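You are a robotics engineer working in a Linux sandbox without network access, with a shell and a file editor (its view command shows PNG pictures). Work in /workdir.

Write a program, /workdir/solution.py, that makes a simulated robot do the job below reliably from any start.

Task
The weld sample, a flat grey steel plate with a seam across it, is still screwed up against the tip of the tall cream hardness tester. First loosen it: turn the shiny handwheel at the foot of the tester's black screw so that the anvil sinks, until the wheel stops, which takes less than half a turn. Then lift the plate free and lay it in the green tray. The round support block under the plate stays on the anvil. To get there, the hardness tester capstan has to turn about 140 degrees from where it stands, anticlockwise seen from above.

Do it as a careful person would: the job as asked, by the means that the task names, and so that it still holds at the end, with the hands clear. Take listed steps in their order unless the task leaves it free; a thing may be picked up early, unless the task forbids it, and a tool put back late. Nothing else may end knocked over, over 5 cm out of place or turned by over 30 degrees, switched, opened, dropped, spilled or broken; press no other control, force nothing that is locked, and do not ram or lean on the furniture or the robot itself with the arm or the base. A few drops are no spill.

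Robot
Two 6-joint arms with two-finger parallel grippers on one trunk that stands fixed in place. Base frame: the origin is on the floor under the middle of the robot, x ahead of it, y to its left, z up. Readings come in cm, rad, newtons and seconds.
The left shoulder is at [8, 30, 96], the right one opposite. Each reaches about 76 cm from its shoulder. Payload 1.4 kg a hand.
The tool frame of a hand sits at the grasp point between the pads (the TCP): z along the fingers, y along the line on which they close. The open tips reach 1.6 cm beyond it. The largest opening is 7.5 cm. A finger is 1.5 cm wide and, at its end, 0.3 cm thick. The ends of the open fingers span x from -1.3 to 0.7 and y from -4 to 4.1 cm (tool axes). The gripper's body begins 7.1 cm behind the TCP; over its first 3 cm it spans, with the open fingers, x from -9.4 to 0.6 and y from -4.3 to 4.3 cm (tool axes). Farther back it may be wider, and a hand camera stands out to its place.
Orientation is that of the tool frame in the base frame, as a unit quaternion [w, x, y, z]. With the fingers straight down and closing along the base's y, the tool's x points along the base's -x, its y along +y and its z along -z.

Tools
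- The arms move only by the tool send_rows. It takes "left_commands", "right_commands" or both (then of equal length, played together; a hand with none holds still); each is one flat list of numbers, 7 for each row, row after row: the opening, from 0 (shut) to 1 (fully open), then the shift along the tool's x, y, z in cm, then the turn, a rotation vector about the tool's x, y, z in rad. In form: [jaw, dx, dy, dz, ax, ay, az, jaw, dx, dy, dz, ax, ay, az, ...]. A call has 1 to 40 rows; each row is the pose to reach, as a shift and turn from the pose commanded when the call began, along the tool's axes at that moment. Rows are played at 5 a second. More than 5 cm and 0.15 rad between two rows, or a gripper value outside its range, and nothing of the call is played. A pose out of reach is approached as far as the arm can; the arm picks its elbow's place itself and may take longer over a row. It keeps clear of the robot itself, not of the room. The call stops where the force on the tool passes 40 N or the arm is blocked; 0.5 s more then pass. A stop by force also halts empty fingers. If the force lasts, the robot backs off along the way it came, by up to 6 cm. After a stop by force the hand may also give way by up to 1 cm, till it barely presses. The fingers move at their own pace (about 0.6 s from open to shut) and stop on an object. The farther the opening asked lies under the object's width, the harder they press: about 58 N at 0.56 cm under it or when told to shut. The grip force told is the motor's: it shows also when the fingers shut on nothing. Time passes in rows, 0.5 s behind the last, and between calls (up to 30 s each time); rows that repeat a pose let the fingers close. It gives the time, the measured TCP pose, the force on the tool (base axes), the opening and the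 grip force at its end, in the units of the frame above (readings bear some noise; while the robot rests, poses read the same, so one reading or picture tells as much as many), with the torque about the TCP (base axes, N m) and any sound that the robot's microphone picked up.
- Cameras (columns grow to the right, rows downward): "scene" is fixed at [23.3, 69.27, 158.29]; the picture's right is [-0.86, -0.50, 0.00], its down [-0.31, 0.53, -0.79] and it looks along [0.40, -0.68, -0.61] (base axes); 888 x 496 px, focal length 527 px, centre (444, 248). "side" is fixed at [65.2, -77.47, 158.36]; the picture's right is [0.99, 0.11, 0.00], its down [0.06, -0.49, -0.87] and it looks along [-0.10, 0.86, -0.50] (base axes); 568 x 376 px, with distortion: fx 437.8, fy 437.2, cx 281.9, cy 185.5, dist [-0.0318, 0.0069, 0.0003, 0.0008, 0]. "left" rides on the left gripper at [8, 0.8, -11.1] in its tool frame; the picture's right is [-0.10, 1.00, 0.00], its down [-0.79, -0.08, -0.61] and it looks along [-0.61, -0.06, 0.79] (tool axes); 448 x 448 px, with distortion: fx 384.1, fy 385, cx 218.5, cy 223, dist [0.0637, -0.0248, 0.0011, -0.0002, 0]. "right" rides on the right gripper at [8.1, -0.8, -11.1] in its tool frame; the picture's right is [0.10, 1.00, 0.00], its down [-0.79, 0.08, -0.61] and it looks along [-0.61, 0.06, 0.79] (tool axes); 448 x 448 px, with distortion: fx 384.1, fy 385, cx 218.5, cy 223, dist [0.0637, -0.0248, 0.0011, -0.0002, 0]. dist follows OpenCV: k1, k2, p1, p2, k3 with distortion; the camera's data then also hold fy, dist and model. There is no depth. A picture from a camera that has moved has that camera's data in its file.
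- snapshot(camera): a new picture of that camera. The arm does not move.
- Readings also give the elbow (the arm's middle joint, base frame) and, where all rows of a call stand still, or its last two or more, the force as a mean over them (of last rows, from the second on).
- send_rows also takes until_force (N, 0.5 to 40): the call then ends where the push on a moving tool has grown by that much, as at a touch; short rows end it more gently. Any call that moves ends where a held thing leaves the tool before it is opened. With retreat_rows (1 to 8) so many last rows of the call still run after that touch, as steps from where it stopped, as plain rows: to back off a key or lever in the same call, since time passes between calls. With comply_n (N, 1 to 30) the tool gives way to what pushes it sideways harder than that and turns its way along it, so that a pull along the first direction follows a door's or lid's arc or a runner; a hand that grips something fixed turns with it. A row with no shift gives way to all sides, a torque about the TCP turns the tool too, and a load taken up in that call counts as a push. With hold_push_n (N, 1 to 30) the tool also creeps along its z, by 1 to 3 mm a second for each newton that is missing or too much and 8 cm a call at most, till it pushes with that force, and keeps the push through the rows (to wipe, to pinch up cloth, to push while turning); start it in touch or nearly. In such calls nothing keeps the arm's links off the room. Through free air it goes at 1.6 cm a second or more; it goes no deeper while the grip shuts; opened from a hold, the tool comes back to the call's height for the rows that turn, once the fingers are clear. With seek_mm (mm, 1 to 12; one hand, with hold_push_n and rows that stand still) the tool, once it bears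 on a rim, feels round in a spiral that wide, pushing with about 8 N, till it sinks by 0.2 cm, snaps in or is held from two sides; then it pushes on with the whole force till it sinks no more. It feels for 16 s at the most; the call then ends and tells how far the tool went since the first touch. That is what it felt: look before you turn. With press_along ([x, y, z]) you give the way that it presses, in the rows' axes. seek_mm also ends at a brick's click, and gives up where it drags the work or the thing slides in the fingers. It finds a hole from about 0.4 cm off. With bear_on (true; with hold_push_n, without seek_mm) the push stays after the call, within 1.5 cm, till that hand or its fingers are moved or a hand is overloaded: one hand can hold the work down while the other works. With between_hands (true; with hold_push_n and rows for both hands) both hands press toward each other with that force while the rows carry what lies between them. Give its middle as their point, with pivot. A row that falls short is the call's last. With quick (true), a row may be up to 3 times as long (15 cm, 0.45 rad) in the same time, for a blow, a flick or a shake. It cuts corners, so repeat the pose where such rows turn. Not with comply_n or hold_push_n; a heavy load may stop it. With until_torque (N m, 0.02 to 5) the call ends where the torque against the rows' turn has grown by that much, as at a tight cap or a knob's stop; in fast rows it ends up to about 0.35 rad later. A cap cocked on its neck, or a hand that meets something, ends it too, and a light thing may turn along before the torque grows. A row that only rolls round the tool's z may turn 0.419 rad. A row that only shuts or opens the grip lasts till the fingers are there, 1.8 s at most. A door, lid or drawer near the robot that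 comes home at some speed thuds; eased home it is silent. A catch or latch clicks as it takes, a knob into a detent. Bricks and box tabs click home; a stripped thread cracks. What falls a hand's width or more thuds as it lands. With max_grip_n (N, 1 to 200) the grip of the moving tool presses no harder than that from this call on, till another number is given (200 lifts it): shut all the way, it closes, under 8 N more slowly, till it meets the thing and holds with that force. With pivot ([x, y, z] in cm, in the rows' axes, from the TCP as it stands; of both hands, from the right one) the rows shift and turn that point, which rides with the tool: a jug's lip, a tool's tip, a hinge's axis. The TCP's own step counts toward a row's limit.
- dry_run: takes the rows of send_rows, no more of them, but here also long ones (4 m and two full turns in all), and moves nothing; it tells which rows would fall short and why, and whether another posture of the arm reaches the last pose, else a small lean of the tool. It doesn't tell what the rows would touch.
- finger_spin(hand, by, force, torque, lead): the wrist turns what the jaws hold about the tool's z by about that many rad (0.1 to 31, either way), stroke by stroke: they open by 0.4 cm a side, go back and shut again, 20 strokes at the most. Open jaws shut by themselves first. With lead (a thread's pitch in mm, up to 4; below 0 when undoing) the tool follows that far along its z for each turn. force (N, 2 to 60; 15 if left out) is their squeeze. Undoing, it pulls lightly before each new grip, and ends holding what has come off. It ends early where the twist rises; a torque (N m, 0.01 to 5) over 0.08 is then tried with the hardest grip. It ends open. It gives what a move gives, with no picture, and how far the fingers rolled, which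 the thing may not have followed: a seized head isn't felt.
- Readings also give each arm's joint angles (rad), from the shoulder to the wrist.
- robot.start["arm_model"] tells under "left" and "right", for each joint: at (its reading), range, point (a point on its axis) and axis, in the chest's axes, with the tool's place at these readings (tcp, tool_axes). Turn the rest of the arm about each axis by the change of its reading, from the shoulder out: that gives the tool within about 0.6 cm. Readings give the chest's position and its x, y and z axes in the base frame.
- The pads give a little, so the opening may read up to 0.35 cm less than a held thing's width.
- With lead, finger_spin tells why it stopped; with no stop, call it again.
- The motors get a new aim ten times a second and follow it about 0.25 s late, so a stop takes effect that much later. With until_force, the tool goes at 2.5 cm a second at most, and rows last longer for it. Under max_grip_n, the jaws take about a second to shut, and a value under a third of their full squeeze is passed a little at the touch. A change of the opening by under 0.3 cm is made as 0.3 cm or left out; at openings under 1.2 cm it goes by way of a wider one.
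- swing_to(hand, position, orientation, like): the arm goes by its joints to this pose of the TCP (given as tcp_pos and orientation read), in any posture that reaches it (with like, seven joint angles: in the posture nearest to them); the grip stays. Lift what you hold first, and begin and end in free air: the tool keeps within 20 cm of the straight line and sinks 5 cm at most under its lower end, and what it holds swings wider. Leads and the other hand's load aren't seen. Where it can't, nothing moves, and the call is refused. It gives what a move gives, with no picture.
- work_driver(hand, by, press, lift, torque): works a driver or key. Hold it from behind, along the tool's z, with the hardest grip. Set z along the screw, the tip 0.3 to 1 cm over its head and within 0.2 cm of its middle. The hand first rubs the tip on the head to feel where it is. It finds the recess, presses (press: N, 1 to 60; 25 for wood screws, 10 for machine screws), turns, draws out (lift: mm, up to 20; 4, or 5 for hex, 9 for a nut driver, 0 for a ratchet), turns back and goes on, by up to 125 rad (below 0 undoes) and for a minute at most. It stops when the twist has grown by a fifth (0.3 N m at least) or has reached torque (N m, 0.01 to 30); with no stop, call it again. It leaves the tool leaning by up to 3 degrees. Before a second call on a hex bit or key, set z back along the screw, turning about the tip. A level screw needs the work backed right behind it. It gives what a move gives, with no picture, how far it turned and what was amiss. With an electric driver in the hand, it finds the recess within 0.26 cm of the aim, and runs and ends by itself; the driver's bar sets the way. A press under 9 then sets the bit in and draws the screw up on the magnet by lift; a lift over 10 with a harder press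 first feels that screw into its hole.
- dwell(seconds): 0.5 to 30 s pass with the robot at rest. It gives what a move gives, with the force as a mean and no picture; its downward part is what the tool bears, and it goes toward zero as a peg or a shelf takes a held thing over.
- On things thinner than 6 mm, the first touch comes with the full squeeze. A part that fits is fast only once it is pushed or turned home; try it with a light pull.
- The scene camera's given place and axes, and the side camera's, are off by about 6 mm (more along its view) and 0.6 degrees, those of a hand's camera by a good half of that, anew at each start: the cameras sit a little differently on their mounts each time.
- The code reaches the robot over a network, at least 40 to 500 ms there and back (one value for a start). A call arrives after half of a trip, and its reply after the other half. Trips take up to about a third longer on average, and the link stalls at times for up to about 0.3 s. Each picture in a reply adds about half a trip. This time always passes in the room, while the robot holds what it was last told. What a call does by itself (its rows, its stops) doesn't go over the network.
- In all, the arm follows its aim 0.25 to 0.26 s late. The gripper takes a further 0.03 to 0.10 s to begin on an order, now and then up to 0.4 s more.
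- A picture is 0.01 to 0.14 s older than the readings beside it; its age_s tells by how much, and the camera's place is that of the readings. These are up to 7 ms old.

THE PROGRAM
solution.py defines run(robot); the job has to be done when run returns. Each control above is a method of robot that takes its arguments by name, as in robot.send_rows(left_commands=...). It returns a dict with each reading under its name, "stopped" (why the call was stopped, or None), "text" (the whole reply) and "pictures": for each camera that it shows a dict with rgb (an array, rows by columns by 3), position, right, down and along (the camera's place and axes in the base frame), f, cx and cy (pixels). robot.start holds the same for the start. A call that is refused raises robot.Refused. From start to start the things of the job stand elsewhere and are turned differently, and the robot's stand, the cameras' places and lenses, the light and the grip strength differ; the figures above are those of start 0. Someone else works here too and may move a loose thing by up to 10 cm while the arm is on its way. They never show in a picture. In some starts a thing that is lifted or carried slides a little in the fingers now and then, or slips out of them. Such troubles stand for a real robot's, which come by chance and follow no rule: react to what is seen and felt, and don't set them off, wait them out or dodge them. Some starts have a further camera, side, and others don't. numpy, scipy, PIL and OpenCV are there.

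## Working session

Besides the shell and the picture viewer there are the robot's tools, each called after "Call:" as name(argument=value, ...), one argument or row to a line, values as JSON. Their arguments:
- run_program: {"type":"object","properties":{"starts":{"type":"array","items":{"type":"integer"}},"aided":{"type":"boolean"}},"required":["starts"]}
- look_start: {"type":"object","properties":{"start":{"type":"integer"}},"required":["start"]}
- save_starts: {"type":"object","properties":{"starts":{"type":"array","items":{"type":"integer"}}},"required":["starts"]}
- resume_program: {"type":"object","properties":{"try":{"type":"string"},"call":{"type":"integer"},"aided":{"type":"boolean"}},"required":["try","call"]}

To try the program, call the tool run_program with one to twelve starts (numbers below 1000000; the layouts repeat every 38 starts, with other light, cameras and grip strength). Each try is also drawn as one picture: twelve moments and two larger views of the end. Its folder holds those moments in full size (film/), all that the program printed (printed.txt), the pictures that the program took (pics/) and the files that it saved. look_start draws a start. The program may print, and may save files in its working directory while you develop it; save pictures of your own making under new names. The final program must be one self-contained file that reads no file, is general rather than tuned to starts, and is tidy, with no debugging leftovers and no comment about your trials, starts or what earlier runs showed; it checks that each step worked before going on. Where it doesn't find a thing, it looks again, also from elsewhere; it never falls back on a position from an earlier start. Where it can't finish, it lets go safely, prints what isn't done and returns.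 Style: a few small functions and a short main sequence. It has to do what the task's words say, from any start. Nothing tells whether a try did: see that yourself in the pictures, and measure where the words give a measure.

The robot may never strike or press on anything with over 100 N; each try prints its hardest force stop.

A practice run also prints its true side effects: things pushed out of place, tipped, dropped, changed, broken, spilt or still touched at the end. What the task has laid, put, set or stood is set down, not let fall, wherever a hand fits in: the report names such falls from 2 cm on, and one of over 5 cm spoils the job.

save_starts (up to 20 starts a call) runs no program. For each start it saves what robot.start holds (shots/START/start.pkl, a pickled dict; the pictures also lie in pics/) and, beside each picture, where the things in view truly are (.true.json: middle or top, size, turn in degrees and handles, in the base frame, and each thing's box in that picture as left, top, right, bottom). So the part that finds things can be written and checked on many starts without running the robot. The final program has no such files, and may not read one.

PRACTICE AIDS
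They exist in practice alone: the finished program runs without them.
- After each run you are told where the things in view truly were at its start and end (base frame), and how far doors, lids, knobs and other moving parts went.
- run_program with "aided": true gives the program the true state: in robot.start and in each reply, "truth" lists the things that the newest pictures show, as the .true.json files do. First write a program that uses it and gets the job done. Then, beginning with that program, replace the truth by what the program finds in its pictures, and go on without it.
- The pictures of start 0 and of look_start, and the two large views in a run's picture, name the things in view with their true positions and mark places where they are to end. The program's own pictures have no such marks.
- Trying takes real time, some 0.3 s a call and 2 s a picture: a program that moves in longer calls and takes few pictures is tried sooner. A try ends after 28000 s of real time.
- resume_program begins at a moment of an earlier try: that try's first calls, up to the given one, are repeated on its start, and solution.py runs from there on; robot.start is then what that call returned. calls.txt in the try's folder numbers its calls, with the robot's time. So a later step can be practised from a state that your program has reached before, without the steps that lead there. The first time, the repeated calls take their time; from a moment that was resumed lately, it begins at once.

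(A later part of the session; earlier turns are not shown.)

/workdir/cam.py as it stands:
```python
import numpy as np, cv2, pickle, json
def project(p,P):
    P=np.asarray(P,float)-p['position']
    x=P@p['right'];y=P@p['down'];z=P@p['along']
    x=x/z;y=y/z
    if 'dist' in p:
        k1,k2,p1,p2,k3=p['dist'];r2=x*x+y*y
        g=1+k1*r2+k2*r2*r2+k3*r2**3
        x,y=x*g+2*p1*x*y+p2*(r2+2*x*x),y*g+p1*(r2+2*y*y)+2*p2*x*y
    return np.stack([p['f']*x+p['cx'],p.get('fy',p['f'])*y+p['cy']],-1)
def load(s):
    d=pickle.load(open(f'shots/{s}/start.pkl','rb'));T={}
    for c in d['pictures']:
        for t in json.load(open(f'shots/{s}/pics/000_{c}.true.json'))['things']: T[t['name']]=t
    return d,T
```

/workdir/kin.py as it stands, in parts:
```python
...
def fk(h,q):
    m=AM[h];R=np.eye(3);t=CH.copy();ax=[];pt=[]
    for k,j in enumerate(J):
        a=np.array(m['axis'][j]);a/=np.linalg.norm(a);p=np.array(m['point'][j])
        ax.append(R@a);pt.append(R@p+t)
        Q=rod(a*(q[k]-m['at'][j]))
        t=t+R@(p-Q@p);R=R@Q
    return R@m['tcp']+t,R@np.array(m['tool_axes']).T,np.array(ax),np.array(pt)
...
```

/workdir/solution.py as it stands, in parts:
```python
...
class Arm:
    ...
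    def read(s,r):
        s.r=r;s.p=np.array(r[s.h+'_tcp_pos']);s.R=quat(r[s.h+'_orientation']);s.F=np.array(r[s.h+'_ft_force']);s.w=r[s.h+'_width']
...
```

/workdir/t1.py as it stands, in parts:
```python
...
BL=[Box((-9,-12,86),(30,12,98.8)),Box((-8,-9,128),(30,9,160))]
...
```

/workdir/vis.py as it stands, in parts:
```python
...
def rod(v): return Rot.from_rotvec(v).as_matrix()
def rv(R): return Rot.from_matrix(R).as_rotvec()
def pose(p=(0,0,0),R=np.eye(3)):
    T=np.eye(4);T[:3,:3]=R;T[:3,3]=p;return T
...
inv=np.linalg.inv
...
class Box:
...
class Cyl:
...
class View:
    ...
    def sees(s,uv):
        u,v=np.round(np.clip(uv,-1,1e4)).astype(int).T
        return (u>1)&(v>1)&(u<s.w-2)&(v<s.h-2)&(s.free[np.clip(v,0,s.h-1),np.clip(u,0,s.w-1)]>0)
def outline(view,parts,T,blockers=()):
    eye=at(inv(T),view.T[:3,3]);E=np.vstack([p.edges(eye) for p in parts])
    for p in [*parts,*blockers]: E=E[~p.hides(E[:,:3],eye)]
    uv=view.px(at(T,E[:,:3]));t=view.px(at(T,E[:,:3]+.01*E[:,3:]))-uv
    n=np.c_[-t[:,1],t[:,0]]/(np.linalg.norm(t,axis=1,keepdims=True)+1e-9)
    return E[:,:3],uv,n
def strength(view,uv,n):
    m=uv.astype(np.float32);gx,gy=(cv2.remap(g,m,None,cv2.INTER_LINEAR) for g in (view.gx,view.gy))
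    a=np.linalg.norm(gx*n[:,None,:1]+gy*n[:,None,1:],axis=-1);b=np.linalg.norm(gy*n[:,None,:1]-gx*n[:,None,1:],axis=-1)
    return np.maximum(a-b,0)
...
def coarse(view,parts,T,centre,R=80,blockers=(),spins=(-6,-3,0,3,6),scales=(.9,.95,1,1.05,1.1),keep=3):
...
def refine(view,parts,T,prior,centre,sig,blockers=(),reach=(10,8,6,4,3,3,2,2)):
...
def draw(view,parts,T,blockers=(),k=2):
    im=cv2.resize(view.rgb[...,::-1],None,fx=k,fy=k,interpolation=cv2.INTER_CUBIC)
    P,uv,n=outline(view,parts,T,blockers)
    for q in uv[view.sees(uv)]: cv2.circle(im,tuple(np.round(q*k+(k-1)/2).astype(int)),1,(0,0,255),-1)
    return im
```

View /workdir/v/a.png

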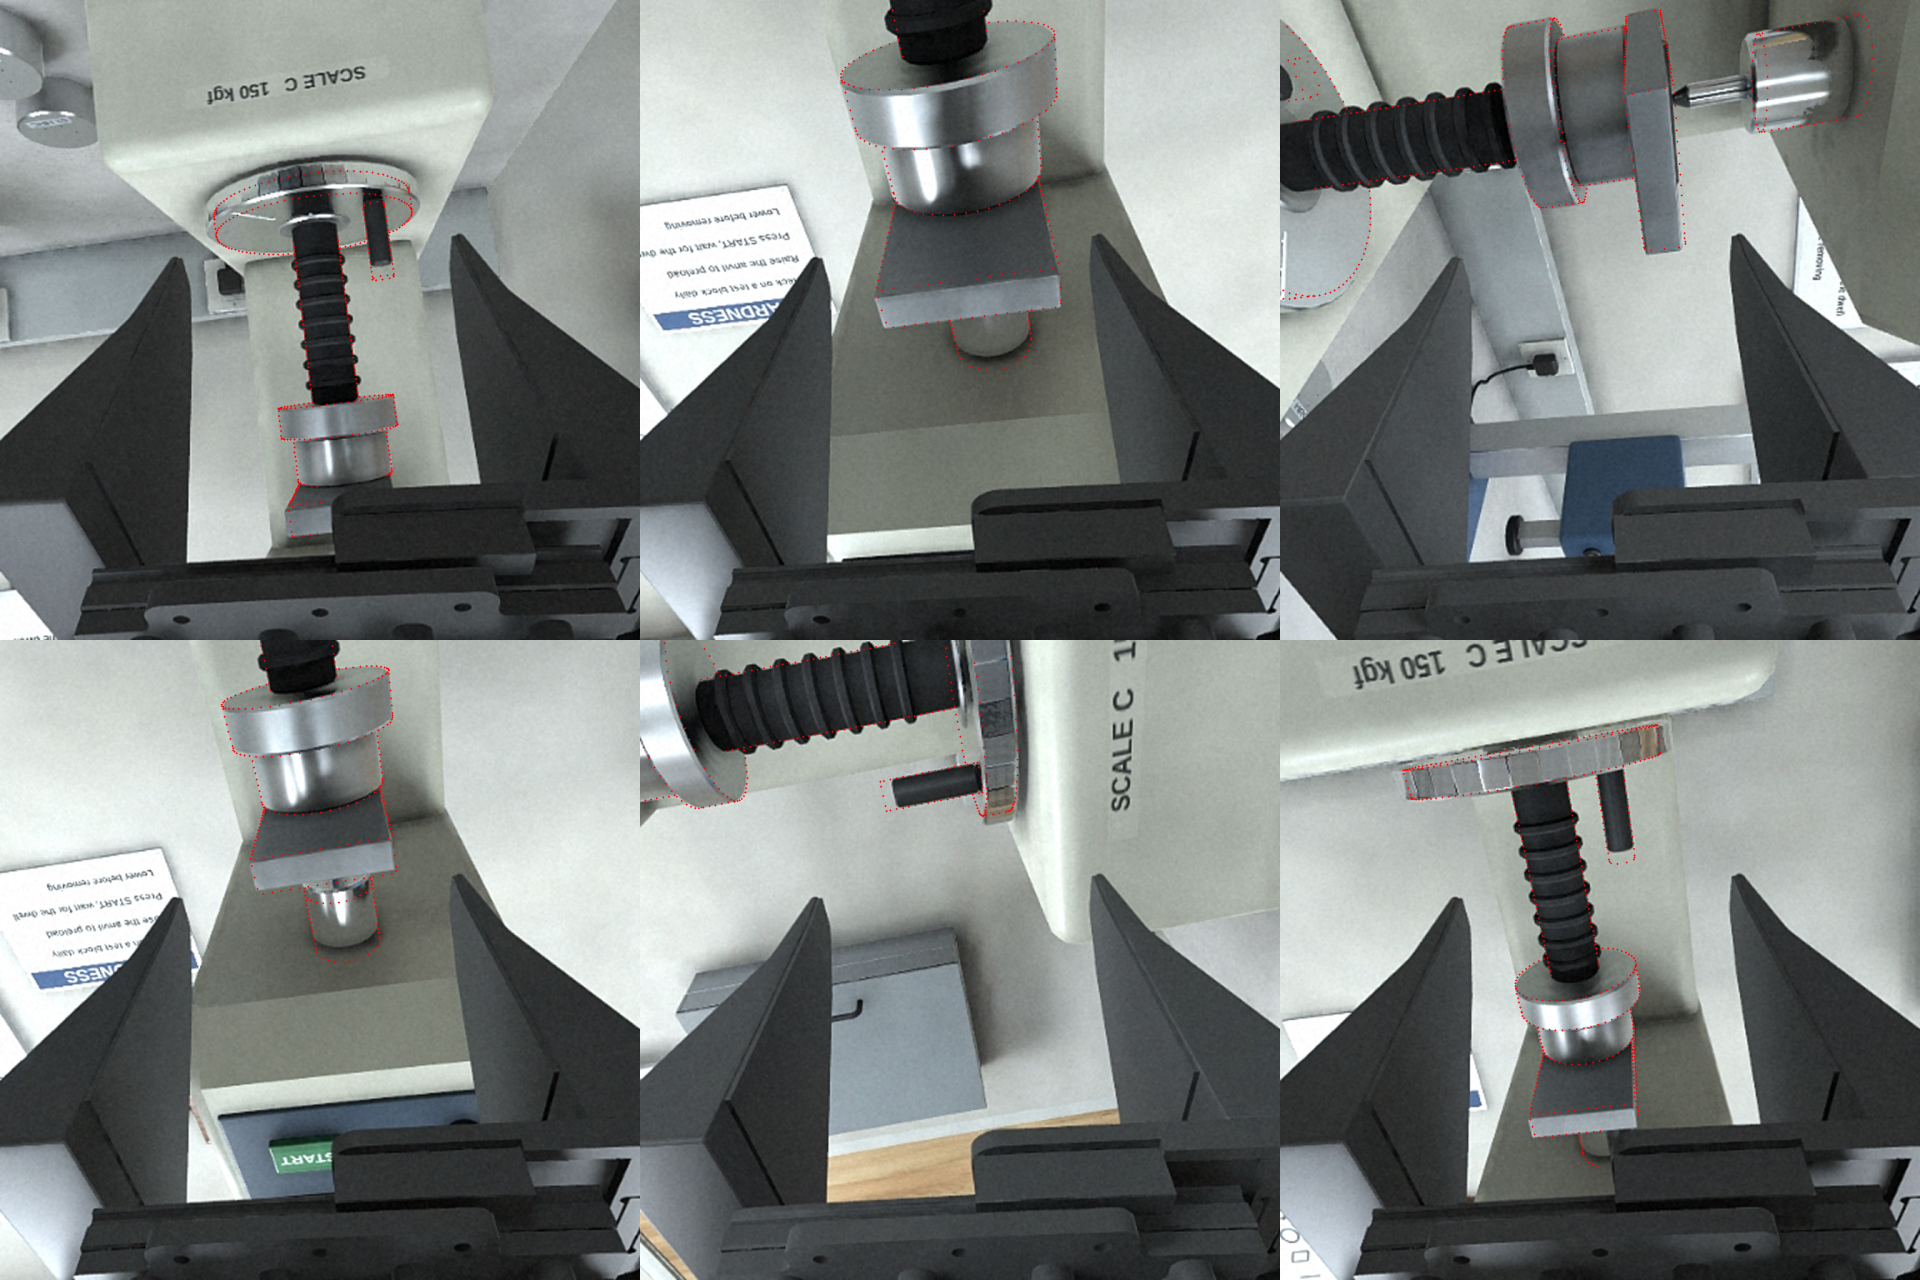

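```bash
cd /workdir; cat > t2.py <<'E'
from t1 import *
def tester(D):
    return [Cyl(D['wr'],D['w0'],D['w1']),Cyl(D['sr'],D['w1']+1,D['a0'],rims=False),Cyl(D['ar'],D['a0'],115.4),Cyl(D['br'],115.4,118.4),Box((-7.7,-3,118.4),(3.3,3,120)),
      Cyl(D['pr'],D['w1'],D['p1'],D['pR']*np.array([np.cos(D['pa']),np.sin(D['pa'])])),Cyl(D['hr'],D['h0'],D['h1']),Cyl(D['ir'],120.8,D['h0'],rims=False)]
D=dict(wr=7,w0=99.4,w1=100.8,sr=1.6,a0=113.4,ar=4,br=3.2,pr=.65,p1=105.2,pR=5.4,hr=1.9,h0=123.6,h1=127.2,pa=2.262,ir=.5)
res=pickle.load(open('fit1.pkl','rb'));c=(0,0,112)
def score(D,res):
    parts=tester(D);S=0
    for v,T in res:
        P,uv,n=outline(v,parts,T,BL);ok=v.sees(uv)
        S+=(np.minimum(strength(v,uv[ok][:,None],n[ok]),1.0)**.7-.25).sum()
    return S
for it in range(6):
    res=[(v,refine(v,tester(D),T,pose((74.2,5,0)),c,[3,3,3,.08,.08,.08],BL,(5,4,3,2,2))[0]) for v,T in res]
    for k in D:
        o=np.linspace(-.4,.4,17)*(.1 if k=='pa' else 1)*(1 if it<3 else .4)
        D[k]+=o[np.argmax([score({**D,k:D[k]+x},res) for x in o])]
    print({k:round(float(x),2) for k,x in D.items()},score(D,res))
for v,T in res:
    tl=v.T@inv(CAM);tr=pose((74.2,5,0))@inv(T)@tl;print(tr[:3,3]-tl[:3,3],np.degrees(rv(tr[:3,:3]@tl[:3,:3].T)))
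pickle.dump(res,open('fit2.pkl','wb'))
def ray(v,T,uv):
    n=(np.array(uv)-v.c)/v.f;m=n.copy()
    for _ in range(5): r2=m@m;m=n/(1+v.dist[0]*r2+v.dist[1]*r2*r2)
    C=inv(T)@v.T;return C[:3,3],C[:3,:3]@np.r_[m,1]
def tri(obs):
    A=0;b=0
    for k,uv in obs:
        o,d=ray(*res[k],np.array(uv)*.7);d/=np.linalg.norm(d);M=np.eye(3)-np.outer(d,d);A=A+M;b=b+M@o
    return np.linalg.solve(A,b)
print('base corner +y',tri([(0,(490,100)),(8,(490,55))]))
def onz(k,uv,ax,val):
    o,d=ray(*res[k],np.array(uv)*.7);return o+d*(val-o[ax])/d[ax]
print('base top front z=98.5:',onz(0,(105,163),2,98.5),onz(0,(490,100),2,98.5), 'z=99',onz(0,(105,163),2,99),onz(0,(490,100),2,99))
print('head bottom front',onz(4,(730-640+100,435),2,D['h1']),onz(4,(478,412),2,D['h1']),onz(5,(205,1004-640),2,D['h1']), 'chamfer top',onz(5,(205,1088-640),0,-9.2),'panel',onz(5,(220,1113-640),0,-9.4))
E
python3 t2.py
```

```text
{'wr': 7.4, 'w0': 99.05, 'w1': 100.9, 'sr': 1.75, 'a0': 113.4, 'ar': 4.0, 'br': 3.15, 'pr': 0.65, 'p1': 105.1, 'pR': 5.5, 'hr': 1.95, 'h0': 123.55, 'h1': 127.15, 'pa': 2.29, 'ir': 0.55} 1307.2915004915326
{'wr': 7.45, 'w0': 99.0, 'w1': 100.9, 'sr': 1.65, 'a0': 113.4, 'ar': 4.0, 'br': 3.1, 'pr': 0.65, 'p1': 105.1, 'pR': 5.55, 'hr': 2.0, 'h0': 123.5, 'h1': 127.1, 'pa': 2.29, 'ir': 0.55} 1336.3592608636743
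{'wr': 7.5, 'w0': 99.0, 'w1': 100.85, 'sr': 1.75, 'a0': 113.4, 'ar': 4.0, 'br': 3.15, 'pr': 0.65, 'p1': 105.1, 'pR': 5.6, 'hr': 2.0, 'h0': 123.5, 'h1': 127.1, 'pa': 2.29, 'ir': 0.55} 1339.880251372603
{'wr': 7.52, 'w0': 98.98, 'w1': 100.83, 'sr': 1.67, 'a0': 113.4, 'ar': 4.0, 'br': 3.23, 'pr': 0.65, 'p1': 105.08, 'pR': 5.6, 'hr': 2.0, 'h0': 123.5, 'h1': 127.1, 'pa': 2.29, 'ir': 0.53} 1345.0434783078883
{'wr': 7.52, 'w0': 98.94, 'w1': 100.81, 'sr': 1.73, 'a0': 113.42, 'ar': 4.0, 'br': 3.23, 'pr': 0.65, 'p1': 105.06, 'pR': 5.62, 'hr': 2.0, 'h0': 123.5, 'h1': 127.12, 'pa': 2.29, 'ir': 0.53} 1354.950320454947
{'wr': 7.54, 'w0': 98.9, 'w1': 100.79, 'sr': 1.67, 'a0': 113.42, 'ar': 4.0, 'br': 3.19, 'pr': 0.65, 'p1': 105.06, 'pR': 5.62, 'hr': 2.0, 'h0': 123.52, 'h1': 127.12, 'pa': 2.29, 'ir': 0.53} 1339.476041809702
[-1.28  1.38 -1.57] [ 3.55  3.91 -2.33]
[-0.45  0.93 -2.1 ] [ 3.95  4.16 -1.93]
[ 0.06  0.04 -2.45] [ 4.38  4.17 -1.03]
[ 0.4   0.02 -2.79] [ 4.02  4.05 -1.07]
[ 0.86  0.65 -2.12] [ 4.43  3.54 -1.79]
[ 0.08  0.03 -2.58] [ 4.33  4.17 -1.02]
[ 0.58 -0.47 -1.97] [ 2.96  6.79 -1.4 ]
[ 0.84 -0.13 -2.78] [ 3.88  3.54 -1.02]
[-0.19  0.73 -2.33] [ 4.16  4.68 -1.14]
[ 0.96  0.03 -1.82] [4.93 4.23 1.12]
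base corner +y [-11.21  10.33  99.06]
base top front z=98.5: [-10.37 -10.35  98.5 ] [-9.99 10.65 98.5 ] z=99 [-11.45  -9.86  99.  ] [-11.09  10.35  99.  ]
head bottom front [-38.13  23.86 127.12] [ 14.53 -39.82 127.12] [ -6.03  -7.87 127.12] chamfer top [ -9.2   -8.16 130.24] panel [ -9.4   -7.78 132.04]
```

```bash
cd /workdir; cat > t3.py <<'E'
from t1 import *
import kin,re
Q=[np.array(eval(l))[kin.J] for l in open('runs/002_start11/printed.txt') if l.startswith('[')][1:]
res=pickle.load(open('fit2.pkl','rb'))
A=[];b=[]
for q,(v,T) in zip(Q,res):
    tl=v.T@inv(CAM);tr=pose((74.2,5,0))@inv(T)@tl
    a,B,ax,pt=kin.fk('left',q)
    A.append(np.vstack([np.cross(ax,a-pt).T,20*ax.T]));b.append(np.r_[tr[:3,3]-tl[:3,3],20*rv(tr[:3,:3]@tl[:3,:3].T)])
    print(np.degrees(q),'fk-read',a-tl[:3,3],'dq',np.degrees(np.linalg.solve(A[-1],b[-1])))
x=np.linalg.lstsq(np.vstack(A),np.concatenate(b),rcond=None)[0];print(np.degrees(x))
for a,c in zip(A,b): r=c-a@x;print(r[:3],np.degrees(r[3:]/20))
E
python3 t3.py
```

```text
[ 36.1   28.59  48.47  58.5  117.    25.1 ] fk-read [-0.03 -0.01 -0.03] dq [-0.74 -2.4   5.09  1.24 -1.75 -2.91]
[ 40.39  12.09  73.11  23.89 128.57  12.2 ] fk-read [-0.08 -0.05 -0.01] dq [-1.12 -0.89  2.14  3.43 -2.78 -1.65]
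[ 36.78  15.99  82.91  -9.28 126.91  -0.29] fk-read [-0.12 -0.05  0.01] dq [-0.32  0.56  0.58  4.07 -1.35 -1.25]
[ 32.37  27.1   72.59 -15.81 121.98  -3.32] fk-read [-0.1   0.03  0.01] dq [-0.54  0.77  1.02  3.13 -1.73 -1.24]
[ 39.59  26.01  78.78 -15.18 129.49 -90.13] fk-read [-0.05 -0.01 -0.06] dq [-1.7  -0.44  2.54  2.52 -3.49 -1.47]
[ 36.73  15.93  82.79  -9.   127.02  -0.29] fk-read [-0.09 -0.04 -0.01] dq [-0.32  0.59  0.83  3.77 -1.35 -1.21]
[ 30.08  14.32  94.71 -19.71 120.09  90.3 ] fk-read [-0.02  0.04 -0.1 ] dq [-0.4   1.02 -4.12 10.96 -1.8   1.  ]
[ 28.88  15.3  126.68 -51.8  118.72  90.18] fk-read [-0.05  0.05  0.02] dq [-0.93  2.71 -0.97  2.31 -1.94 -1.93]
[ 33.98  12.89 106.68 -17.48 123.47   6.7 ] fk-read [-0.03  0.04 -0.02] dq [-0.95  0.63  0.11  4.64 -1.87 -1.5 ]
[ 39.82  24.18 113.5  -47.61 129.89 -90.01] fk-read [-0.02  0.   -0.11] dq [-0.61  2.14 -2.54  5.91  0.51 -1.4 ]
[-0.72  0.85 -0.65  5.46 -1.64 -1.02]
[-0.2   0.28  0.13] [ 0.38 -1.35 -1.25]
[-0.21  0.32 -0.02] [-0.3  -0.5  -0.85]
[-0.22 -0.22 -0.21] [-0.03 -0.36 -0.11]
[-0.04 -0.21 -0.4 ] [-0.17 -0.63 -0.25]
[ 0.14  0.7  -0.22] [-0.2  -0.81 -0.88]
[-0.2  -0.23 -0.34] [-0.08 -0.37 -0.1 ]
[ 0.04 -0.45  0.66] [-0.91  1.9  -0.5 ]
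[ 0.41 -0.11 -0.15] [ 0.14 -1.41 -0.09]
[-0.02  0.23 -0.11] [ 0.28 -0.2  -0.08]
[0.32 0.09 0.05] [ 0.29 -0.11  2.04]
```

```bash
cd /workdir; cat > lib.py <<'E'
import pickle
np.set_printoptions(precision=2,suppress=True,linewidth=200)
def tool(yaw,pitch,roll=0):
    y,p,r=np.radians([yaw,pitch,roll])
    z=np.array([np.cos(p),0,-np.sin(p)]);x=np.array([-np.sin(p),0,-np.cos(p)])
    return rod([0,0,y])@np.c_[x,np.cross(z,x),z]@rod([0,0,r])
def quat(q): return Rot.from_quat(np.roll(q,-1)).as_matrix()
LOG=[]
LEVER=np.array([4.4,0,24])
class Arm:
    def __init__(s,robot,h):
        s.robot=robot;s.h=h;s.jaw=robot.start[h+'_width']/7.5;s.Q=np.eye(3);s.d=np.zeros(3);s.take(robot.start)
    def take(s,r):
        s.r=r;s.read=pose(r[s.h+'_tcp_pos'],quat(r[s.h+'_orientation']));s.F=np.array(r[s.h+'_ft_force']);s.w=r[s.h+'_width']
    @property
    def R(s): return s.Q@s.read[:3,:3]
    @property
    def p(s): return s.read[:3,3]+s.d+(s.R-s.read[:3,:3])@LEVER
    def setpose(s,T):
        s.Q=T[:3,:3]@s.read[:3,:3].T;s.d=s.d+T[:3,3]-s.p
    def path(s,poses,**kw):
        rows=[]
        for p,R in poses:
            Rr=s.Q.T@R;rows+=[s.jaw,*(s.read[:3,:3].T@(p-s.d-(R-Rr)@LEVER-s.read[:3,3])),*rv(s.R.T@R)]
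        r=s.robot.send_rows(**{s.h+'_commands':[float(v) for v in rows]},**kw);s.take(r)
        p,R=poses[-1]
        print(f"t={r['clock']:.1f} {s.h[0]} p",s.p,'e',s.p-p,np.round(np.degrees(rv(s.R@R.T)),1),'F',s.F,'M',r[s.h+'_moment'],'w',s.w,r[s.h+'_gripper_force'],'elb %.2f'%r[s.h+'_joint angles'][3],r['stopped'] or '',[l for l in r['text'].split('\n') if not l.startswith(('left','right','chest','clock','truth'))] or '')
        return r
    def go(s,p,R=None,jaw=None,step=2.5,**kw):
        p=np.array(p,float);R=s.R if R is None else R
        if jaw is not None: s.jaw=jaw
        v=rv(s.R.T@R);n=int(min(40,max(1,np.ceil(np.linalg.norm(p-s.p)/step),np.ceil(np.linalg.norm(v)/.11))))
        return s.path([(s.p+(p-s.p)*k/n,s.R@rod(v*k/n)) for k in range(1,n+1)],**kw)
    def settle(s,p,R,tol=.25,**kw):
        for k in range(4):
            s.go(p,R,**kw)
            if np.linalg.norm(s.p-p)<tol: break
    def grip(s,jaw,**kw):
        s.jaw=jaw;return s.path([(s.p,s.R)],**kw)
    def view(s,tag=''):
        r=s.robot.snapshot(camera=s.h);v=View(r['pictures'][s.h],True);v.T=pose(s.p,s.R)@inv(s.read)@v.T;v.reply=r
        LOG.append((tag,s.h,r,v.T,pose(s.p,s.R),s.read,s.w));pickle.dump(LOG,open('log.pkl','wb'));return v
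    def fix(s,T0,parts,c=(0,0,112),tag=''):
        v=s.view(tag)
        T,g,f=max((refine(v,parts,T,T0,c,[3,3,3,.08,.08,.08],BL) for T in [T0]+coarse(v,parts,T0,c,blockers=BL)),key=lambda b:b[1])
        old=pose(s.p,s.R);s.setpose(T0@inv(T)@old)
        print('  fix %.0f %.2f'%(g,f),'moved',s.p-old[:3,3],np.degrees(rv(s.R@old[:3,:3].T)),'total',s.p-s.read[:3,3],np.degrees(rv(s.Q)));tell(v.reply)
        cv2.imwrite(f'fit{len(LOG):02d}.png',draw(v,parts,T,BL,1))
def tell(r):
    o=[]
    for t in r.get('truth',[]):
        if t['name']=='weld sample': o+=['plate',t['centre'],t['yaw'],t['tilt']]
        if t['name']=='hardness tester capstan': o+=['wheel',t['now']]
        if t['name']=='hardness test block' and t['centre'][2]>100: o+=['block',t['centre']]
    print('    truth',*o)
def snap(robot,cam):
    r=robot.snapshot(camera=cam);tell(r);return r
def truth(r,name):
    for t in r.get('truth',[]):
        if t['name']==name: return t
def peg(a,z=0): a=np.radians(a);return np.array([5.5*np.cos(a),5.5*np.sin(a),z])
def tester(a=129.6,sink=0,plate=True):
    P=[Cyl(7.5,99,100.8),Cyl(1.65,101.8,113.4-sink,rims=False),Cyl(4,113.4-sink,115.4-sink),Cyl(3.2,115.4-sink,118.4-sink),Cyl(2,123.5,127.1),Cyl(.53,120.8,123.5,rims=False)]
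    if plate: P.append(Box((-7.7,-3,118.4-sink),(3.3,3,120-sink)))
    if a is not None: P.append(Cyl(.65,100.8,105.05,peg(a)[:2]))
    return P
BL=[Box((-10.2,-10.5,86),(30,10.5,98.4)),Box((-6,-8,127.2),(30,8,160))]
E
cat > mk.sh <<'E'
#!/bin/bash
cat vis.py lib.py $1 > solution.py
E
cat > e2.py <<'E'
def run(robot):
    L=Arm(robot,'left')
    piv=np.array(truth(robot.start,'hardness tester capstan')['pivot'])*[1,1,0];T0=pose(piv)
    az=np.degrees(np.arctan2(piv[1]-30,piv[0]-6))
    L.go([40,28,106],tool(0,70))
    L.settle(piv+(-24,3,112),tool(az/2,35),1);L.fix(T0,tester())
    R=tool(az,8);a0=129.6
    g=piv+peg(a0,103.6)-R[:,2]*.3
    L.settle(g-R[:,2]*6,R);L.fix(T0,tester())
    L.settle(g-R[:,2]*3,R,jaw=.5)
    L.settle(g,R,step=1);L.view()
    L.grip(0,max_grip_n=20);L.view();snap(robot,'scene')
    for a1 in (160,190,220,245,260,270,280):
        R=tool(az,8 if a1<200 else 4)
        L.path([(piv+peg(a,103.6)-R[:,2]*.3,R) for a in np.linspace(a0,a1,5)[1:]]);a0=a1
        snap(robot,'scene')
    L.view()
    L.grip(.45);L.go(L.p-R[:,2]*6,R);snap(robot,'scene')
    L.settle(piv+(-24,0,114),tool(az/2,42),1,jaw=1);L.fix(T0,tester(270,.39))
    R=tool(0,-2);g=piv+(-4.5,0,119)
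    L.settle(g-(12,0,0),R);L.fix(T0,tester(270,.39),(0,0,118))
    L.settle(g-(6,0,0),R);L.fix(T0,tester(270,.39),(0,0,118))
    L.settle(g-(3,0,0),R,step=1);L.settle(g,R,step=1);L.view();snap(robot,'scene')
    L.grip(0,max_grip_n=200);snap(robot,'scene');L.view()
    for k in range(6):
        L.go(L.p+(0,0,.4));snap(robot,'scene')
    for k in range(4):
        L.go(L.p+(-2,0,0),step=1);snap(robot,'scene')
    L.view()
    L.go(L.p+(-5,0,0),step=1);snap(robot,'scene');L.view()
E
./mk.sh e2.py
```

```text
(no output)
```

Call:
run_program(
  starts=[11],
  aided=true,
)

```text
start 11: the program ran to its end; ended at 67 s after 77 calls; force stops 9, the hardest at 51 N; side effects: weld sample is still touched; picture: runs/003_start11/film.png
truly, at the start (base frame, cm): hardness tester capstan middle [74.1, 5.1, 100.2], turned to 140.4 degrees (shut 0.0, open 1260.0); weld sample middle [72.0, 5.0, 119.2], turned -180.0 degrees; tested tray inside top [55.1, -22.4, 86.4], turned 91.0 degrees; tested tray middle [55.1, -22.4, 89.0], turned 91.0 degrees; spring plunger middle [61.5, -34.0, 87.8], turned -90.0 degrees; blue plunger pin middle [61.5, -34.0, 90.4], slid to -0.0 (shut 0.0, open 1.8); spring plunger middle [61.5, -41.0, 87.8], turned -90.0 degrees; red plunger pin middle [61.5, -41.0, 90.4], slid to -0.0 (shut 0.0, open 1.8); spring plunger middle [61.5, -48.0, 87.8], turned -90.0 degrees; hardness test block middle [70.0, -15.0, 87.5], turned -90.0 degrees; hardness test block middle [78.5, -15.0, 87.5], turned -90.0 degrees; spring tester power button middle [78.4, -42.8, 107.5], slid to -0.0 (shut 0.0, open 0.3)
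truly, at the end (base frame, cm): hardness tester capstan middle [74.2, 4.9, 100.2], turned to 22.3 degrees (shut 0.0, open 1260.0); weld sample middle [57.4, 5.7, 97.9], turned -150.0 degrees; tested tray inside top [55.1, -22.4, 86.4], turned 91.0 degrees; tested tray middle [55.1, -22.4, 89.0], turned 91.0 degrees; hardness tester anvil middle [74.2, 5.0, 107.9], slid to 0.06 (shut 0.0, open 3.5); spring plunger middle [61.5, -34.0, 87.8], turned -90.0 degrees; blue plunger pin middle [61.5, -34.0, 90.4], slid to -0.0 (shut 0.0, open 1.8); spring plunger middle [61.5, -41.0, 87.8], turned -90.0 degrees; red plunger pin middle [61.5, -41.0, 90.4], slid to -0.0 (shut 0.0, open 1.8); hardness test block middle [74.2, 5.0, 116.6], turned -180.0 degrees; hardness test block middle [70.0, -15.0, 87.5], turned -90.0 degrees; spring plunger middle [61.5, -48.0, 87.8], turned -90.0 degrees; hardness tester indenter middle [74.2, 5.0, 122.4], slid to -0.0 (shut 0.0, open 0.6); hardness test block middle [78.5, -15.0, 87.5], turned -90.0 degrees; hardness tester power button middle [64.6, 10.0, 134.7], slid to -0.0 (shut 0.0, open 0.3); hardness tester start button middle [64.6, 1.5, 135.2], slid to -0.0 (shut 0.0, open 0.3)
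truly, parts that move: hardness tester capstan turns from 0 (shut) to 1260 (open) degrees: 140.4 at the start, 22.3 to 140.8 on the way, 22.3 at the end; blue plunger pin slides from 0 (shut) to 18 (open) mm: -0 at the start, -0 to -0 on the way, -0 at the end; red plunger pin slides from 0 (shut) to 18 (open) mm: -0 at the start, -0 to -0 on the way, -0 at the end; spring tester power button slides from 0 (shut) to 3 (open) mm: -0 at the start, -0 to -0 on the way, -0 at the end; hardness tester anvil slides from 0 (shut) to 35 (open) mm: 3.9 at the start, 0.6 to 3.9 on the way, 0.6 at the end; hardness tester power button slides from 0 (shut) to 3 (open) mm: -0 at the start, -0 to -0 on the way, -0 at the end; hardness tester indenter slides from 0 (shut) to 6 (open) mm: -0 at the start, -0 to -0 on the way, -0 at the end; hardness tester start button slides from 0 (shut) to 3 (open) mm: -0 at the start, -0 to -0 on the way, -0 at the end
e hardest at 51 N', 'stopped in row 1 (left hand): the force on the tool passed its limit at 40 N (the readings are from after the stop); the commanded pose is now the measured one']
    truth wheel 22.4 plate [72.0, 5.1, 118.9] 180.0 0 block [74.2, 5.0, 116.6]
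t=58.6 l p [ 70.27   4.48 115.46] e [ 0.11 -0.09 -0.38] [-0.2 -0.5  0.1] F [ 9.9 -5.7  3.3] M [0.04, 0.12, -0.04] w 5.89 50.8 elb 0.41 stopped in row 1 (left hand): the force on the tool passed its limit at 40 N (the readings are from after the stop); the commanded pose is now the measured one ['stops so far: 9, the hardest at 51 N', 'stopped in row 1 (left hand): the force on the tool passed its limit at 40 N (the readings are from after the stop); the commanded pose is now the measured one']
    truth wheel 22.4 plate [72.1, 5.1, 118.9] 180.0 1 block [74.2, 5.0, 116.6]
t=59.9 l p [ 68.85   4.85 112.8 ] e [ 0.59  0.37 -2.66] [1.7 3.1 0.3] F [16.4 -7.2  3.3] M [-0.02, -0.04, -0.02] w 5.89 50.5 elb 0.75  ['stops so far: 9, the hardest at 51 N']
    truth wheel 22.4 plate [71.7, 5.1, 118.9] 180.0 0 block [74.2, 5.0, 116.6]
t=61.2 l p [ 66.63   4.78 113.27] e [-0.22 -0.07  0.46] [-0.1 -0.   0.1] F [13.1 -5.6  1.5] M [-0.12, -0.11, -0.02] w 5.89 51.1 elb 0.94  ['stops so far: 9, the hardest at 51 N']
    truth wheel 22.4 plate [69.6, 4.9, 118.9] 180.0 0 block [74.2, 5.0, 116.6]
t=62.4 l p [ 64.54   4.83 115.61] e [-0.1   0.06  2.34] [-2.4 -3.8 -0.4] F [13.  -7.8  4.4] M [0.02, -0.12, 0.05] w 5.89 51.5 elb 1.10  ['stops so far: 9, the hardest at 51 N']
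    truth wheel 22.3 plate [67.5, 5.0, 118.7] 180.0 2 block [74.2, 5.0, 116.6]
t=64.2 l p [ 61.46   5.46 107.27] e [-1.08  0.63 -8.34] [ 9.3 13.1  0.3] F [ 0.8 -0.8  0.2] M [-0.07, 0.02, 0.06] w 5.85 50.4 elb 1.28 stopped in row 2 (left hand): the arm was blocked; the commanded pose is now the measured one ['stops so far: 10, the hardest at 51 N', 'stopped in row 2 (left hand): the arm was blocked; the commanded pose is now the measured one']
    truth wheel 22.3 plate [64.4, 4.8, 109.1] 176.0 12 block [74.2, 5.0, 116.6]
t=66.8 l p [54.76  6.2  97.97] e [-1.7   0.74 -9.3 ] [ 9.7 13.9 -2.9] F [-0.3 -1.7  0.1] M [0.26, 0.52, 0.5] w 5.85 51.1 elb 1.57 stopped in row 5 (left hand): the arm was blocked; the commanded pose is now the measured one ['stops so far: 11, the hardest at 51 N', 'stopped in row 5 (left hand): the arm was blocked; the commanded pose is now the measured one']
    truth wheel 22.3 plate [57.4, 5.7, 97.9] -150.0 71 block [74.2, 5.0, 116.6]
```

```bash
cd /workdir; sed -e "s/\['stops so.*//" -e 's/stopped in row/STOP/' -e 's/(left hand): //' -e 's/(the readings.*//' runs/003_start11/printed.txt | sed -e 's/plate \[72.0, 5.0, 119.2\] -180.0 0//' -e 's/block.*//' | cut -c1-200 | head -95
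```

```text
t=2.3 l p [ 40.09  28.11 105.51] e [ 0.09  0.11 -0.49] [-0.   0.7  0.2] F [-3.2  0.7 -3.8] M [-0.03, -0.07, -0.01] w 7.49 0.1 elb 1.34  
t=5.0 l p [ 49.62   8.07 112.7 ] e [-0.58  0.07  0.7 ] [-0.4 -0.4 -0.2] F [-2.4  4.2 -2.7] M [-0.04, 0.05, -0.12] w 7.49 0.0 elb 1.22  
  fix 343 0.68 moved [-0.76  1.32 -1.33] [ 3.01  4.75 -1.92] total [-0.76  1.32 -1.33] [ 3.01  4.75 -1.92]
    truth wheel 140.4  
t=8.0 l p [ 64.8   11.04 104.91] e [-0.04 -0.35  0.43] [ 0.4 -0.3 -0.1] F [-6.5  1.9 -0.2] M [0.02, 0.09, 0.03] w 7.49 0.0 elb 1.63  
t=8.9 l p [ 65.02  11.4  104.73] e [0.18 0.02 0.25] [-0.1 -0.3  0.2] F [-1.4  0.   0.8] M [0.04, 0.06, 0.03] w 7.49 0.1 elb 1.63  
t=9.7 l p [ 64.99  11.3  104.68] e [ 0.16 -0.08  0.21] [-0.1 -0.3 -0.2] F [ 0.2 -0.8  1.8] M [0.01, 0.04, 0.0] w 7.49 0.1 elb 1.64  
t=10.6 l p [ 64.84  11.44 104.09] e [ 0.01  0.05 -0.39] [0.1 0.3 0.1] F [-2.4  0.4 -0.4] M [-0.01, -0.09, 0.01] w 7.49 0.0 elb 1.65  
  fix 170 0.53 moved [-0.49  0.1  -0.97] [0.22 0.45 1.72] total [-0.48  0.63 -3.05] [ 3.15  5.25 -0.2 ]
    truth wheel 140.4  
t=12.3 l p [ 67.43  10.39 104.22] e [-0.19  0.03  0.16] [-0.2 -0.3  0.3] F [-10.1   3.2  -0.8] M [-0.07, -0.12, 0.02] w 3.8 0.0 elb 1.45  
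t=13.1 l p [ 67.55  10.34 103.73] e [-0.08 -0.02 -0.33] [-0.2  0.1 -0.2] F [-5.2  1.3 -0.3] M [-0.07, -0.04, 0.02] w 3.8 0.1 elb 1.45  
t=14.0 l p [ 67.68  10.35 104.11] e [ 0.05 -0.02  0.06] [-0.1 -0.2 -0. ] F [-10.5   2.7  -1.6] M [-0.1, -0.09, 0.04] w 3.8 0.1 elb 1.43  
t=15.2 l p [ 70.43   9.44 103.89] e [0.01 0.1  0.25] [ 0.1 -0.1 -0.1] F [-8.6  2.5 -2.3] M [-0.05, -0.06, 0.0] w 3.8 0.0 elb 1.24  
t=16.1 l p [ 70.45   9.37 103.52] e [ 0.04  0.03 -0.12] [ 0.2  0.2 -0.1] F [-7.2  2.3 -0.4] M [-0.03, -0.02, -0.01] w 3.8 0.0 elb 1.24  
t=18.6 l p [ 70.4    9.09 103.74] e [-0.06 -0.28  0.22] [-0.3  0.2 -0.4] F [-7.   2.1 -0.2] M [0.02, -0.12, -0.02] w 1.18 23.2 elb 1.23  
    truth wheel 140.8  
t=20.5 l p [ 70.08   8.46 103.91] e [1.32 1.48 0.26] [-0.6 -1.9  2.3] F [ 9.3 -1.1  0.8] M [-0.16, -0.1, 0.02] w 1.18 22.8 elb 1.28  
    truth wheel 138.7  
t=22.6 l p [ 69.14   7.34 103.82] e [0.64 3.19 0.17] [ 0.2 -0.   5.6] F [-3.4  7.7  0.3] M [-0.37, -0.1, -0.02] w 1.22 21.4 elb 1.27  
    truth wheel 126.5 plate [72.0, 5.0, 119.1] -180.0 0 
t=24.3 l p [ 68.96   1.3  103.81] e [-0.74 -0.26  0.19] [ 0.3  0.6 -0.4] F [-6.5  9.5  0.3] M [-0.24, 0.0, -0.04] w 1.22 19.7 elb 1.18  
    truth wheel 61.4 plate [72.0, 5.0, 119.0] -180.0 0 
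t=26.5 l p [ 71.07  -0.75 103.84] e [-0.52 -0.87  0.22] [-0.3  0.  -1.5] F [-9.   9.5 -0.7] M [-0.26, -0.03, -0.05] w 1.14 21.4 elb 0.94  
    truth wheel 33.2 plate [72.0, 5.0, 118.9] -180.0 0 
t=28.3 l p [ 72.31  -0.57 104.02] e [-0.66 -0.26  0.4 ] [-0.9  0.2  3.2] F [10.1 -5.6  3.1] M [0.03, 0.22, 0.19] w 1.1 20.3 elb 0.78 STOP 4 the force on the tool passed its limit at 51 N 
    truth wheel 24.0 plate [72.0, 5.0, 118.9] -180.0 0 
t=29.5 l p [ 72.53  -0.4  104.08] e [-1.39 -0.01  0.46] [-1.2  0.3  4.6] F [11.5 -6.9  3.4] M [0.1, 0.28, 0.17] w 1.1 20.1 elb 0.76 STOP 3 the force on the tool passed its limit at 44 N 
    truth wheel 23.0 plate [72.0, 5.0, 118.9] -180.0 0 
t=30.8 l p [ 72.63  -0.39 104.09] e [-2.25 -0.07  0.47] [-1.2  0.6  6.1] F [ 8.9 -6.1  2. ] M [0.0, 0.05, 0.28] w 1.1 20.4 elb 0.72 STOP 2 the force on the tool passed its limit at 45 N 
    truth wheel 22.3 plate [72.0, 5.0, 118.9] -180.0 0 
t=32.3 l p [ 72.21  -1.4  104.02] e [-0.42 -1.01 -0.07] [ 0.3 -0.1 -1.8] F [ 3.3 -4.1  0.6] M [0.04, -0.27, 0.31] w 3.38 0.0 elb 0.73  
t=33.5 l p [ 67.28   1.34 104.75] e [0.69 0.68 0.32] [-0.4 -0.6  0.1] F [ 9.7 -5.5  1.6] M [0.0, 0.15, 0.08] w 3.42 0.1 elb 1.29  
    truth wheel 22.5 plate [72.0, 5.0, 118.9] -180.0 0 
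t=36.0 l p [ 50.15   5.39 114.46] e [-0.05  0.39  0.46] [-0.7 -0.8 -0.2] F [-5.2  4.7 -6.2] M [-0.04, -0.08, -0.05] w 7.49 0.0 elb 0.46  
  fix 349 0.66 moved [ 0.94 -0.04 -0.71] [ 0.92  0.48 -1.35] total [-0.58  1.24 -2.95] [ 4.13  5.7  -1.52]
    truth wheel 22.5 plate [72.0, 5.0, 118.9] -180.0 0 
t=39.1 l p [ 57.78   4.84 118.55] e [ 0.08 -0.16 -0.45] [ 0.9  1.  -0.2] F [ 4.4 -2.2  3.1] M [0.05, 0.08, -0.09] w 7.49 0.1 elb 1.43  
t=40.0 l p [ 57.83   4.94 118.38] e [ 0.13 -0.06 -0.62] [0.6 0.5 0.1] F [-0.5  0.3 -1.3] M [-0.04, 0.0, 0.0] w 7.49 0.0 elb 1.45  
t=40.8 l p [ 57.74   4.95 118.68] e [ 0.04 -0.05 -0.32] [ 0.3  0.2 -0.1] F [ 2.4 -2.1  0.6] M [0.04, -0.01, -0.03] w 7.49 0.0 elb 1.45  
t=41.7 l p [ 57.68   4.97 118.97] e [-0.02 -0.03 -0.03] [-0.  -0.1  0.1] F [ 1.1 -0.7 -1.6] M [0.02, -0.09, -0.02] w 7.49 0.1 elb 1.45  
  fix 110 0.70 moved [-0.45  0.37  0.35] [ 0.84 -3.19  0.47] total [ 0.67  0.22 -3.19] [ 4.98  2.53 -0.9 ]
    truth wheel 22.5 plate [72.0, 5.0, 118.9] -180.0 0 
t=43.7 l p [ 62.97   5.21 120.38] e [-0.73  0.21  1.38] [-0.9 -1.2  0.1] F [-10.6   6.7  -7.1] M [-0.09, -0.15, 0.01] w 7.49 0.0 elb 1.04  
t=44.6 l p [ 63.69   4.88 119.03] e [-0.01 -0.12  0.03] [-0.1 -0.1  0.2] F [-1.3 -0.5  0.1] M [0.03, 0.06, 0.04] w 7.49 0.0 elb 1.03  
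  fix 110 0.63 moved [ 0.23 -0.22  0.45] [-0.67  0.27 -1.2 ] total [ 0.83  0.12 -2.75] [ 4.33  2.75 -2.13]
    truth wheel 22.5 plate [72.0, 5.0, 118.9] -180.0 0 
t=46.5 l p [ 66.71   5.01 119.06] e [0.01 0.01 0.06] [-0.6 -0.3 -0.4] F [-9.6  5.4 -5. ] M [-0.05, -0.05, 0.05] w 7.49 0.2 elb 0.86  
t=47.8 l p [ 69.69   4.95 119.42] e [-0.01 -0.05  0.42] [-0.3 -0.5  0.1] F [-6.8  2.4 -2.1] M [-0.07, -0.12, 0.05] w 7.49 0.1 elb 0.33  
t=48.6 l p [ 69.63   5.01 119.15] e [-0.07  0.01  0.15] [-0.1 -0.   0.2] F [-6.5  2.7 -2.6] M [-0.07, -0.14, 0.07] w 7.49 0.0 elb 0.38  
    truth wheel 22.5 plate [72.0, 5.0, 118.9] -180.0 0 
t=50.7 l p [ 70.36   4.56 114.98] e [ 0.73 -0.45 -4.17] [ 2.9  4.8 -0.4] F [ 9.7 -6.   2.8] M [0.05, 0.14, -0.09] w 5.89 50.8 elb 0.42 STOP 1 the force on the tool passed its limit at 40 N 
    truth wheel 22.5 plate [72.1, 5.1, 118.9] 179.0 0 
t=52.0 l p [ 69.88   4.77 117.38] e [-0.48  0.2   1.99] [-1.6 -2.5  0. ] F [-8.7  6.   1. ] M [-0.1, -0.28, 0.09] w 5.89 51.2 elb 0.41  
    truth wheel 22.5 plate [72.0, 5.1, 118.9] 179.0 0 
t=53.1 l p [ 70.17   4.58 115.52] e [ 0.29 -0.19 -2.26] [ 1.2  2.  -0.1] F [ 5.8 -3.7  1.3] M [0.11, 0.17, -0.02] w 5.89 51.1 elb 0.41 STOP 1 the force on the tool passed its limit at 40 N 
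    truth wheel 22.5 plate [72.0, 5.1, 118.9] 179.0 0 
t=54.5 l p [ 69.86   4.65 117.08] e [-0.31  0.07  1.16] [-1.  -1.7  0.1] F [-11.5   4.9   0.1] M [0.01, 0.16, -0.04] w 5.89 51.0 elb 0.40 STOP 1 the force on the tool passed its limit at 40 N 
    truth wheel 22.4 plate [72.0, 5.1, 118.9] 179.0 0 
t=56.0 l p [ 69.9    4.61 116.29] e [ 0.04 -0.04 -1.19] [0.5 1.  0. ] F [-21.3  12.1  -6.2] M [0.04, 0.08, -0.08] w 5.89 50.9 elb 0.43 STOP 1 the force on the tool passed its limit at 40 N 
    truth wheel 22.4 plate [71.9, 5.1, 118.9] 179.0 0 
t=57.2 l p [ 70.16   4.56 115.44] e [ 0.25 -0.05 -1.25] [ 0.6  0.9 -0.1] F [ 6.  -2.5  2.7] M [0.04, 0.15, 0.01] w 5.89 51.1 elb 0.41 STOP 1 the force on the tool passed its limit at 40 N 
    truth wheel 22.4 plate [72.0, 5.1, 118.9] 180.0 0 
t=58.6 l p [ 70.27   4.48 115.46] e [ 0.11 -0.09 -0.38] [-0.2 -0.5  0.1] F [ 9.9 -5.7  3.3] M [0.04, 0.12, -0.04] w 5.89 50.8 elb 0.41 STOP 1 the force on the tool passed its limit at 40 N 
    truth wheel 22.4 plate [72.1, 5.1, 118.9] 180.0 1 
t=59.9 l p [ 68.85   4.85 112.8 ] e [ 0.59  0.37 -2.66] [1.7 3.1 0.3] F [16.4 -7.2  3.3] M [-0.02, -0.04, -0.02] w 5.89 50.5 elb 0.75  
    truth wheel 22.4 plate [71.7, 5.1, 118.9] 180.0 0 
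t=61.2 l p [ 66.63   4.78 113.27] e [-0.22 -0.07  0.46] [-0.1 -0.   0.1] F [13.1 -5.6  1.5] M [-0.12, -0.11, -0.02] w 5.89 51.1 elb 0.94  
    truth wheel 22.4 plate [69.6, 4.9, 118.9] 180.0 0 
t=62.4 l p [ 64.54   4.83 115.61] e [-0.1   0.06  2.34] [-2.4 -3.8 -0.4] F [13.  -7.8  4.4] M [0.02, -0.12, 0.05] w 5.89 51.5 elb 1.10  
    truth wheel 22.3 plate [67.5, 5.0, 118.7] 180.0 2 
t=64.2 l p [ 61.46   5.46 107.27] e [-1.08  0.63 -8.34] [ 9.3 13.1  0.3] F [ 0.8 -0.8  0.2] M [-0.07, 0.02, 0.06] w 5.85 50.4 elb 1.28 STOP 2 the arm was 
    truth wheel 22.3 plate [64.4, 4.8, 109.1] 176.0 12 
t=66.8 l p [54.76  6.2  97.97] e [-1.7   0.74 -9.3 ] [ 9.7 13.9 -2.9] F [-0.3 -1.7  0.1] M [0.26, 0.52, 0.5] w 5.85 51.1 elb 1.57 STOP 5 the arm was 
    truth wheel 22.3 plate [57.4, 5.7, 97.9] -150.0 71 
```

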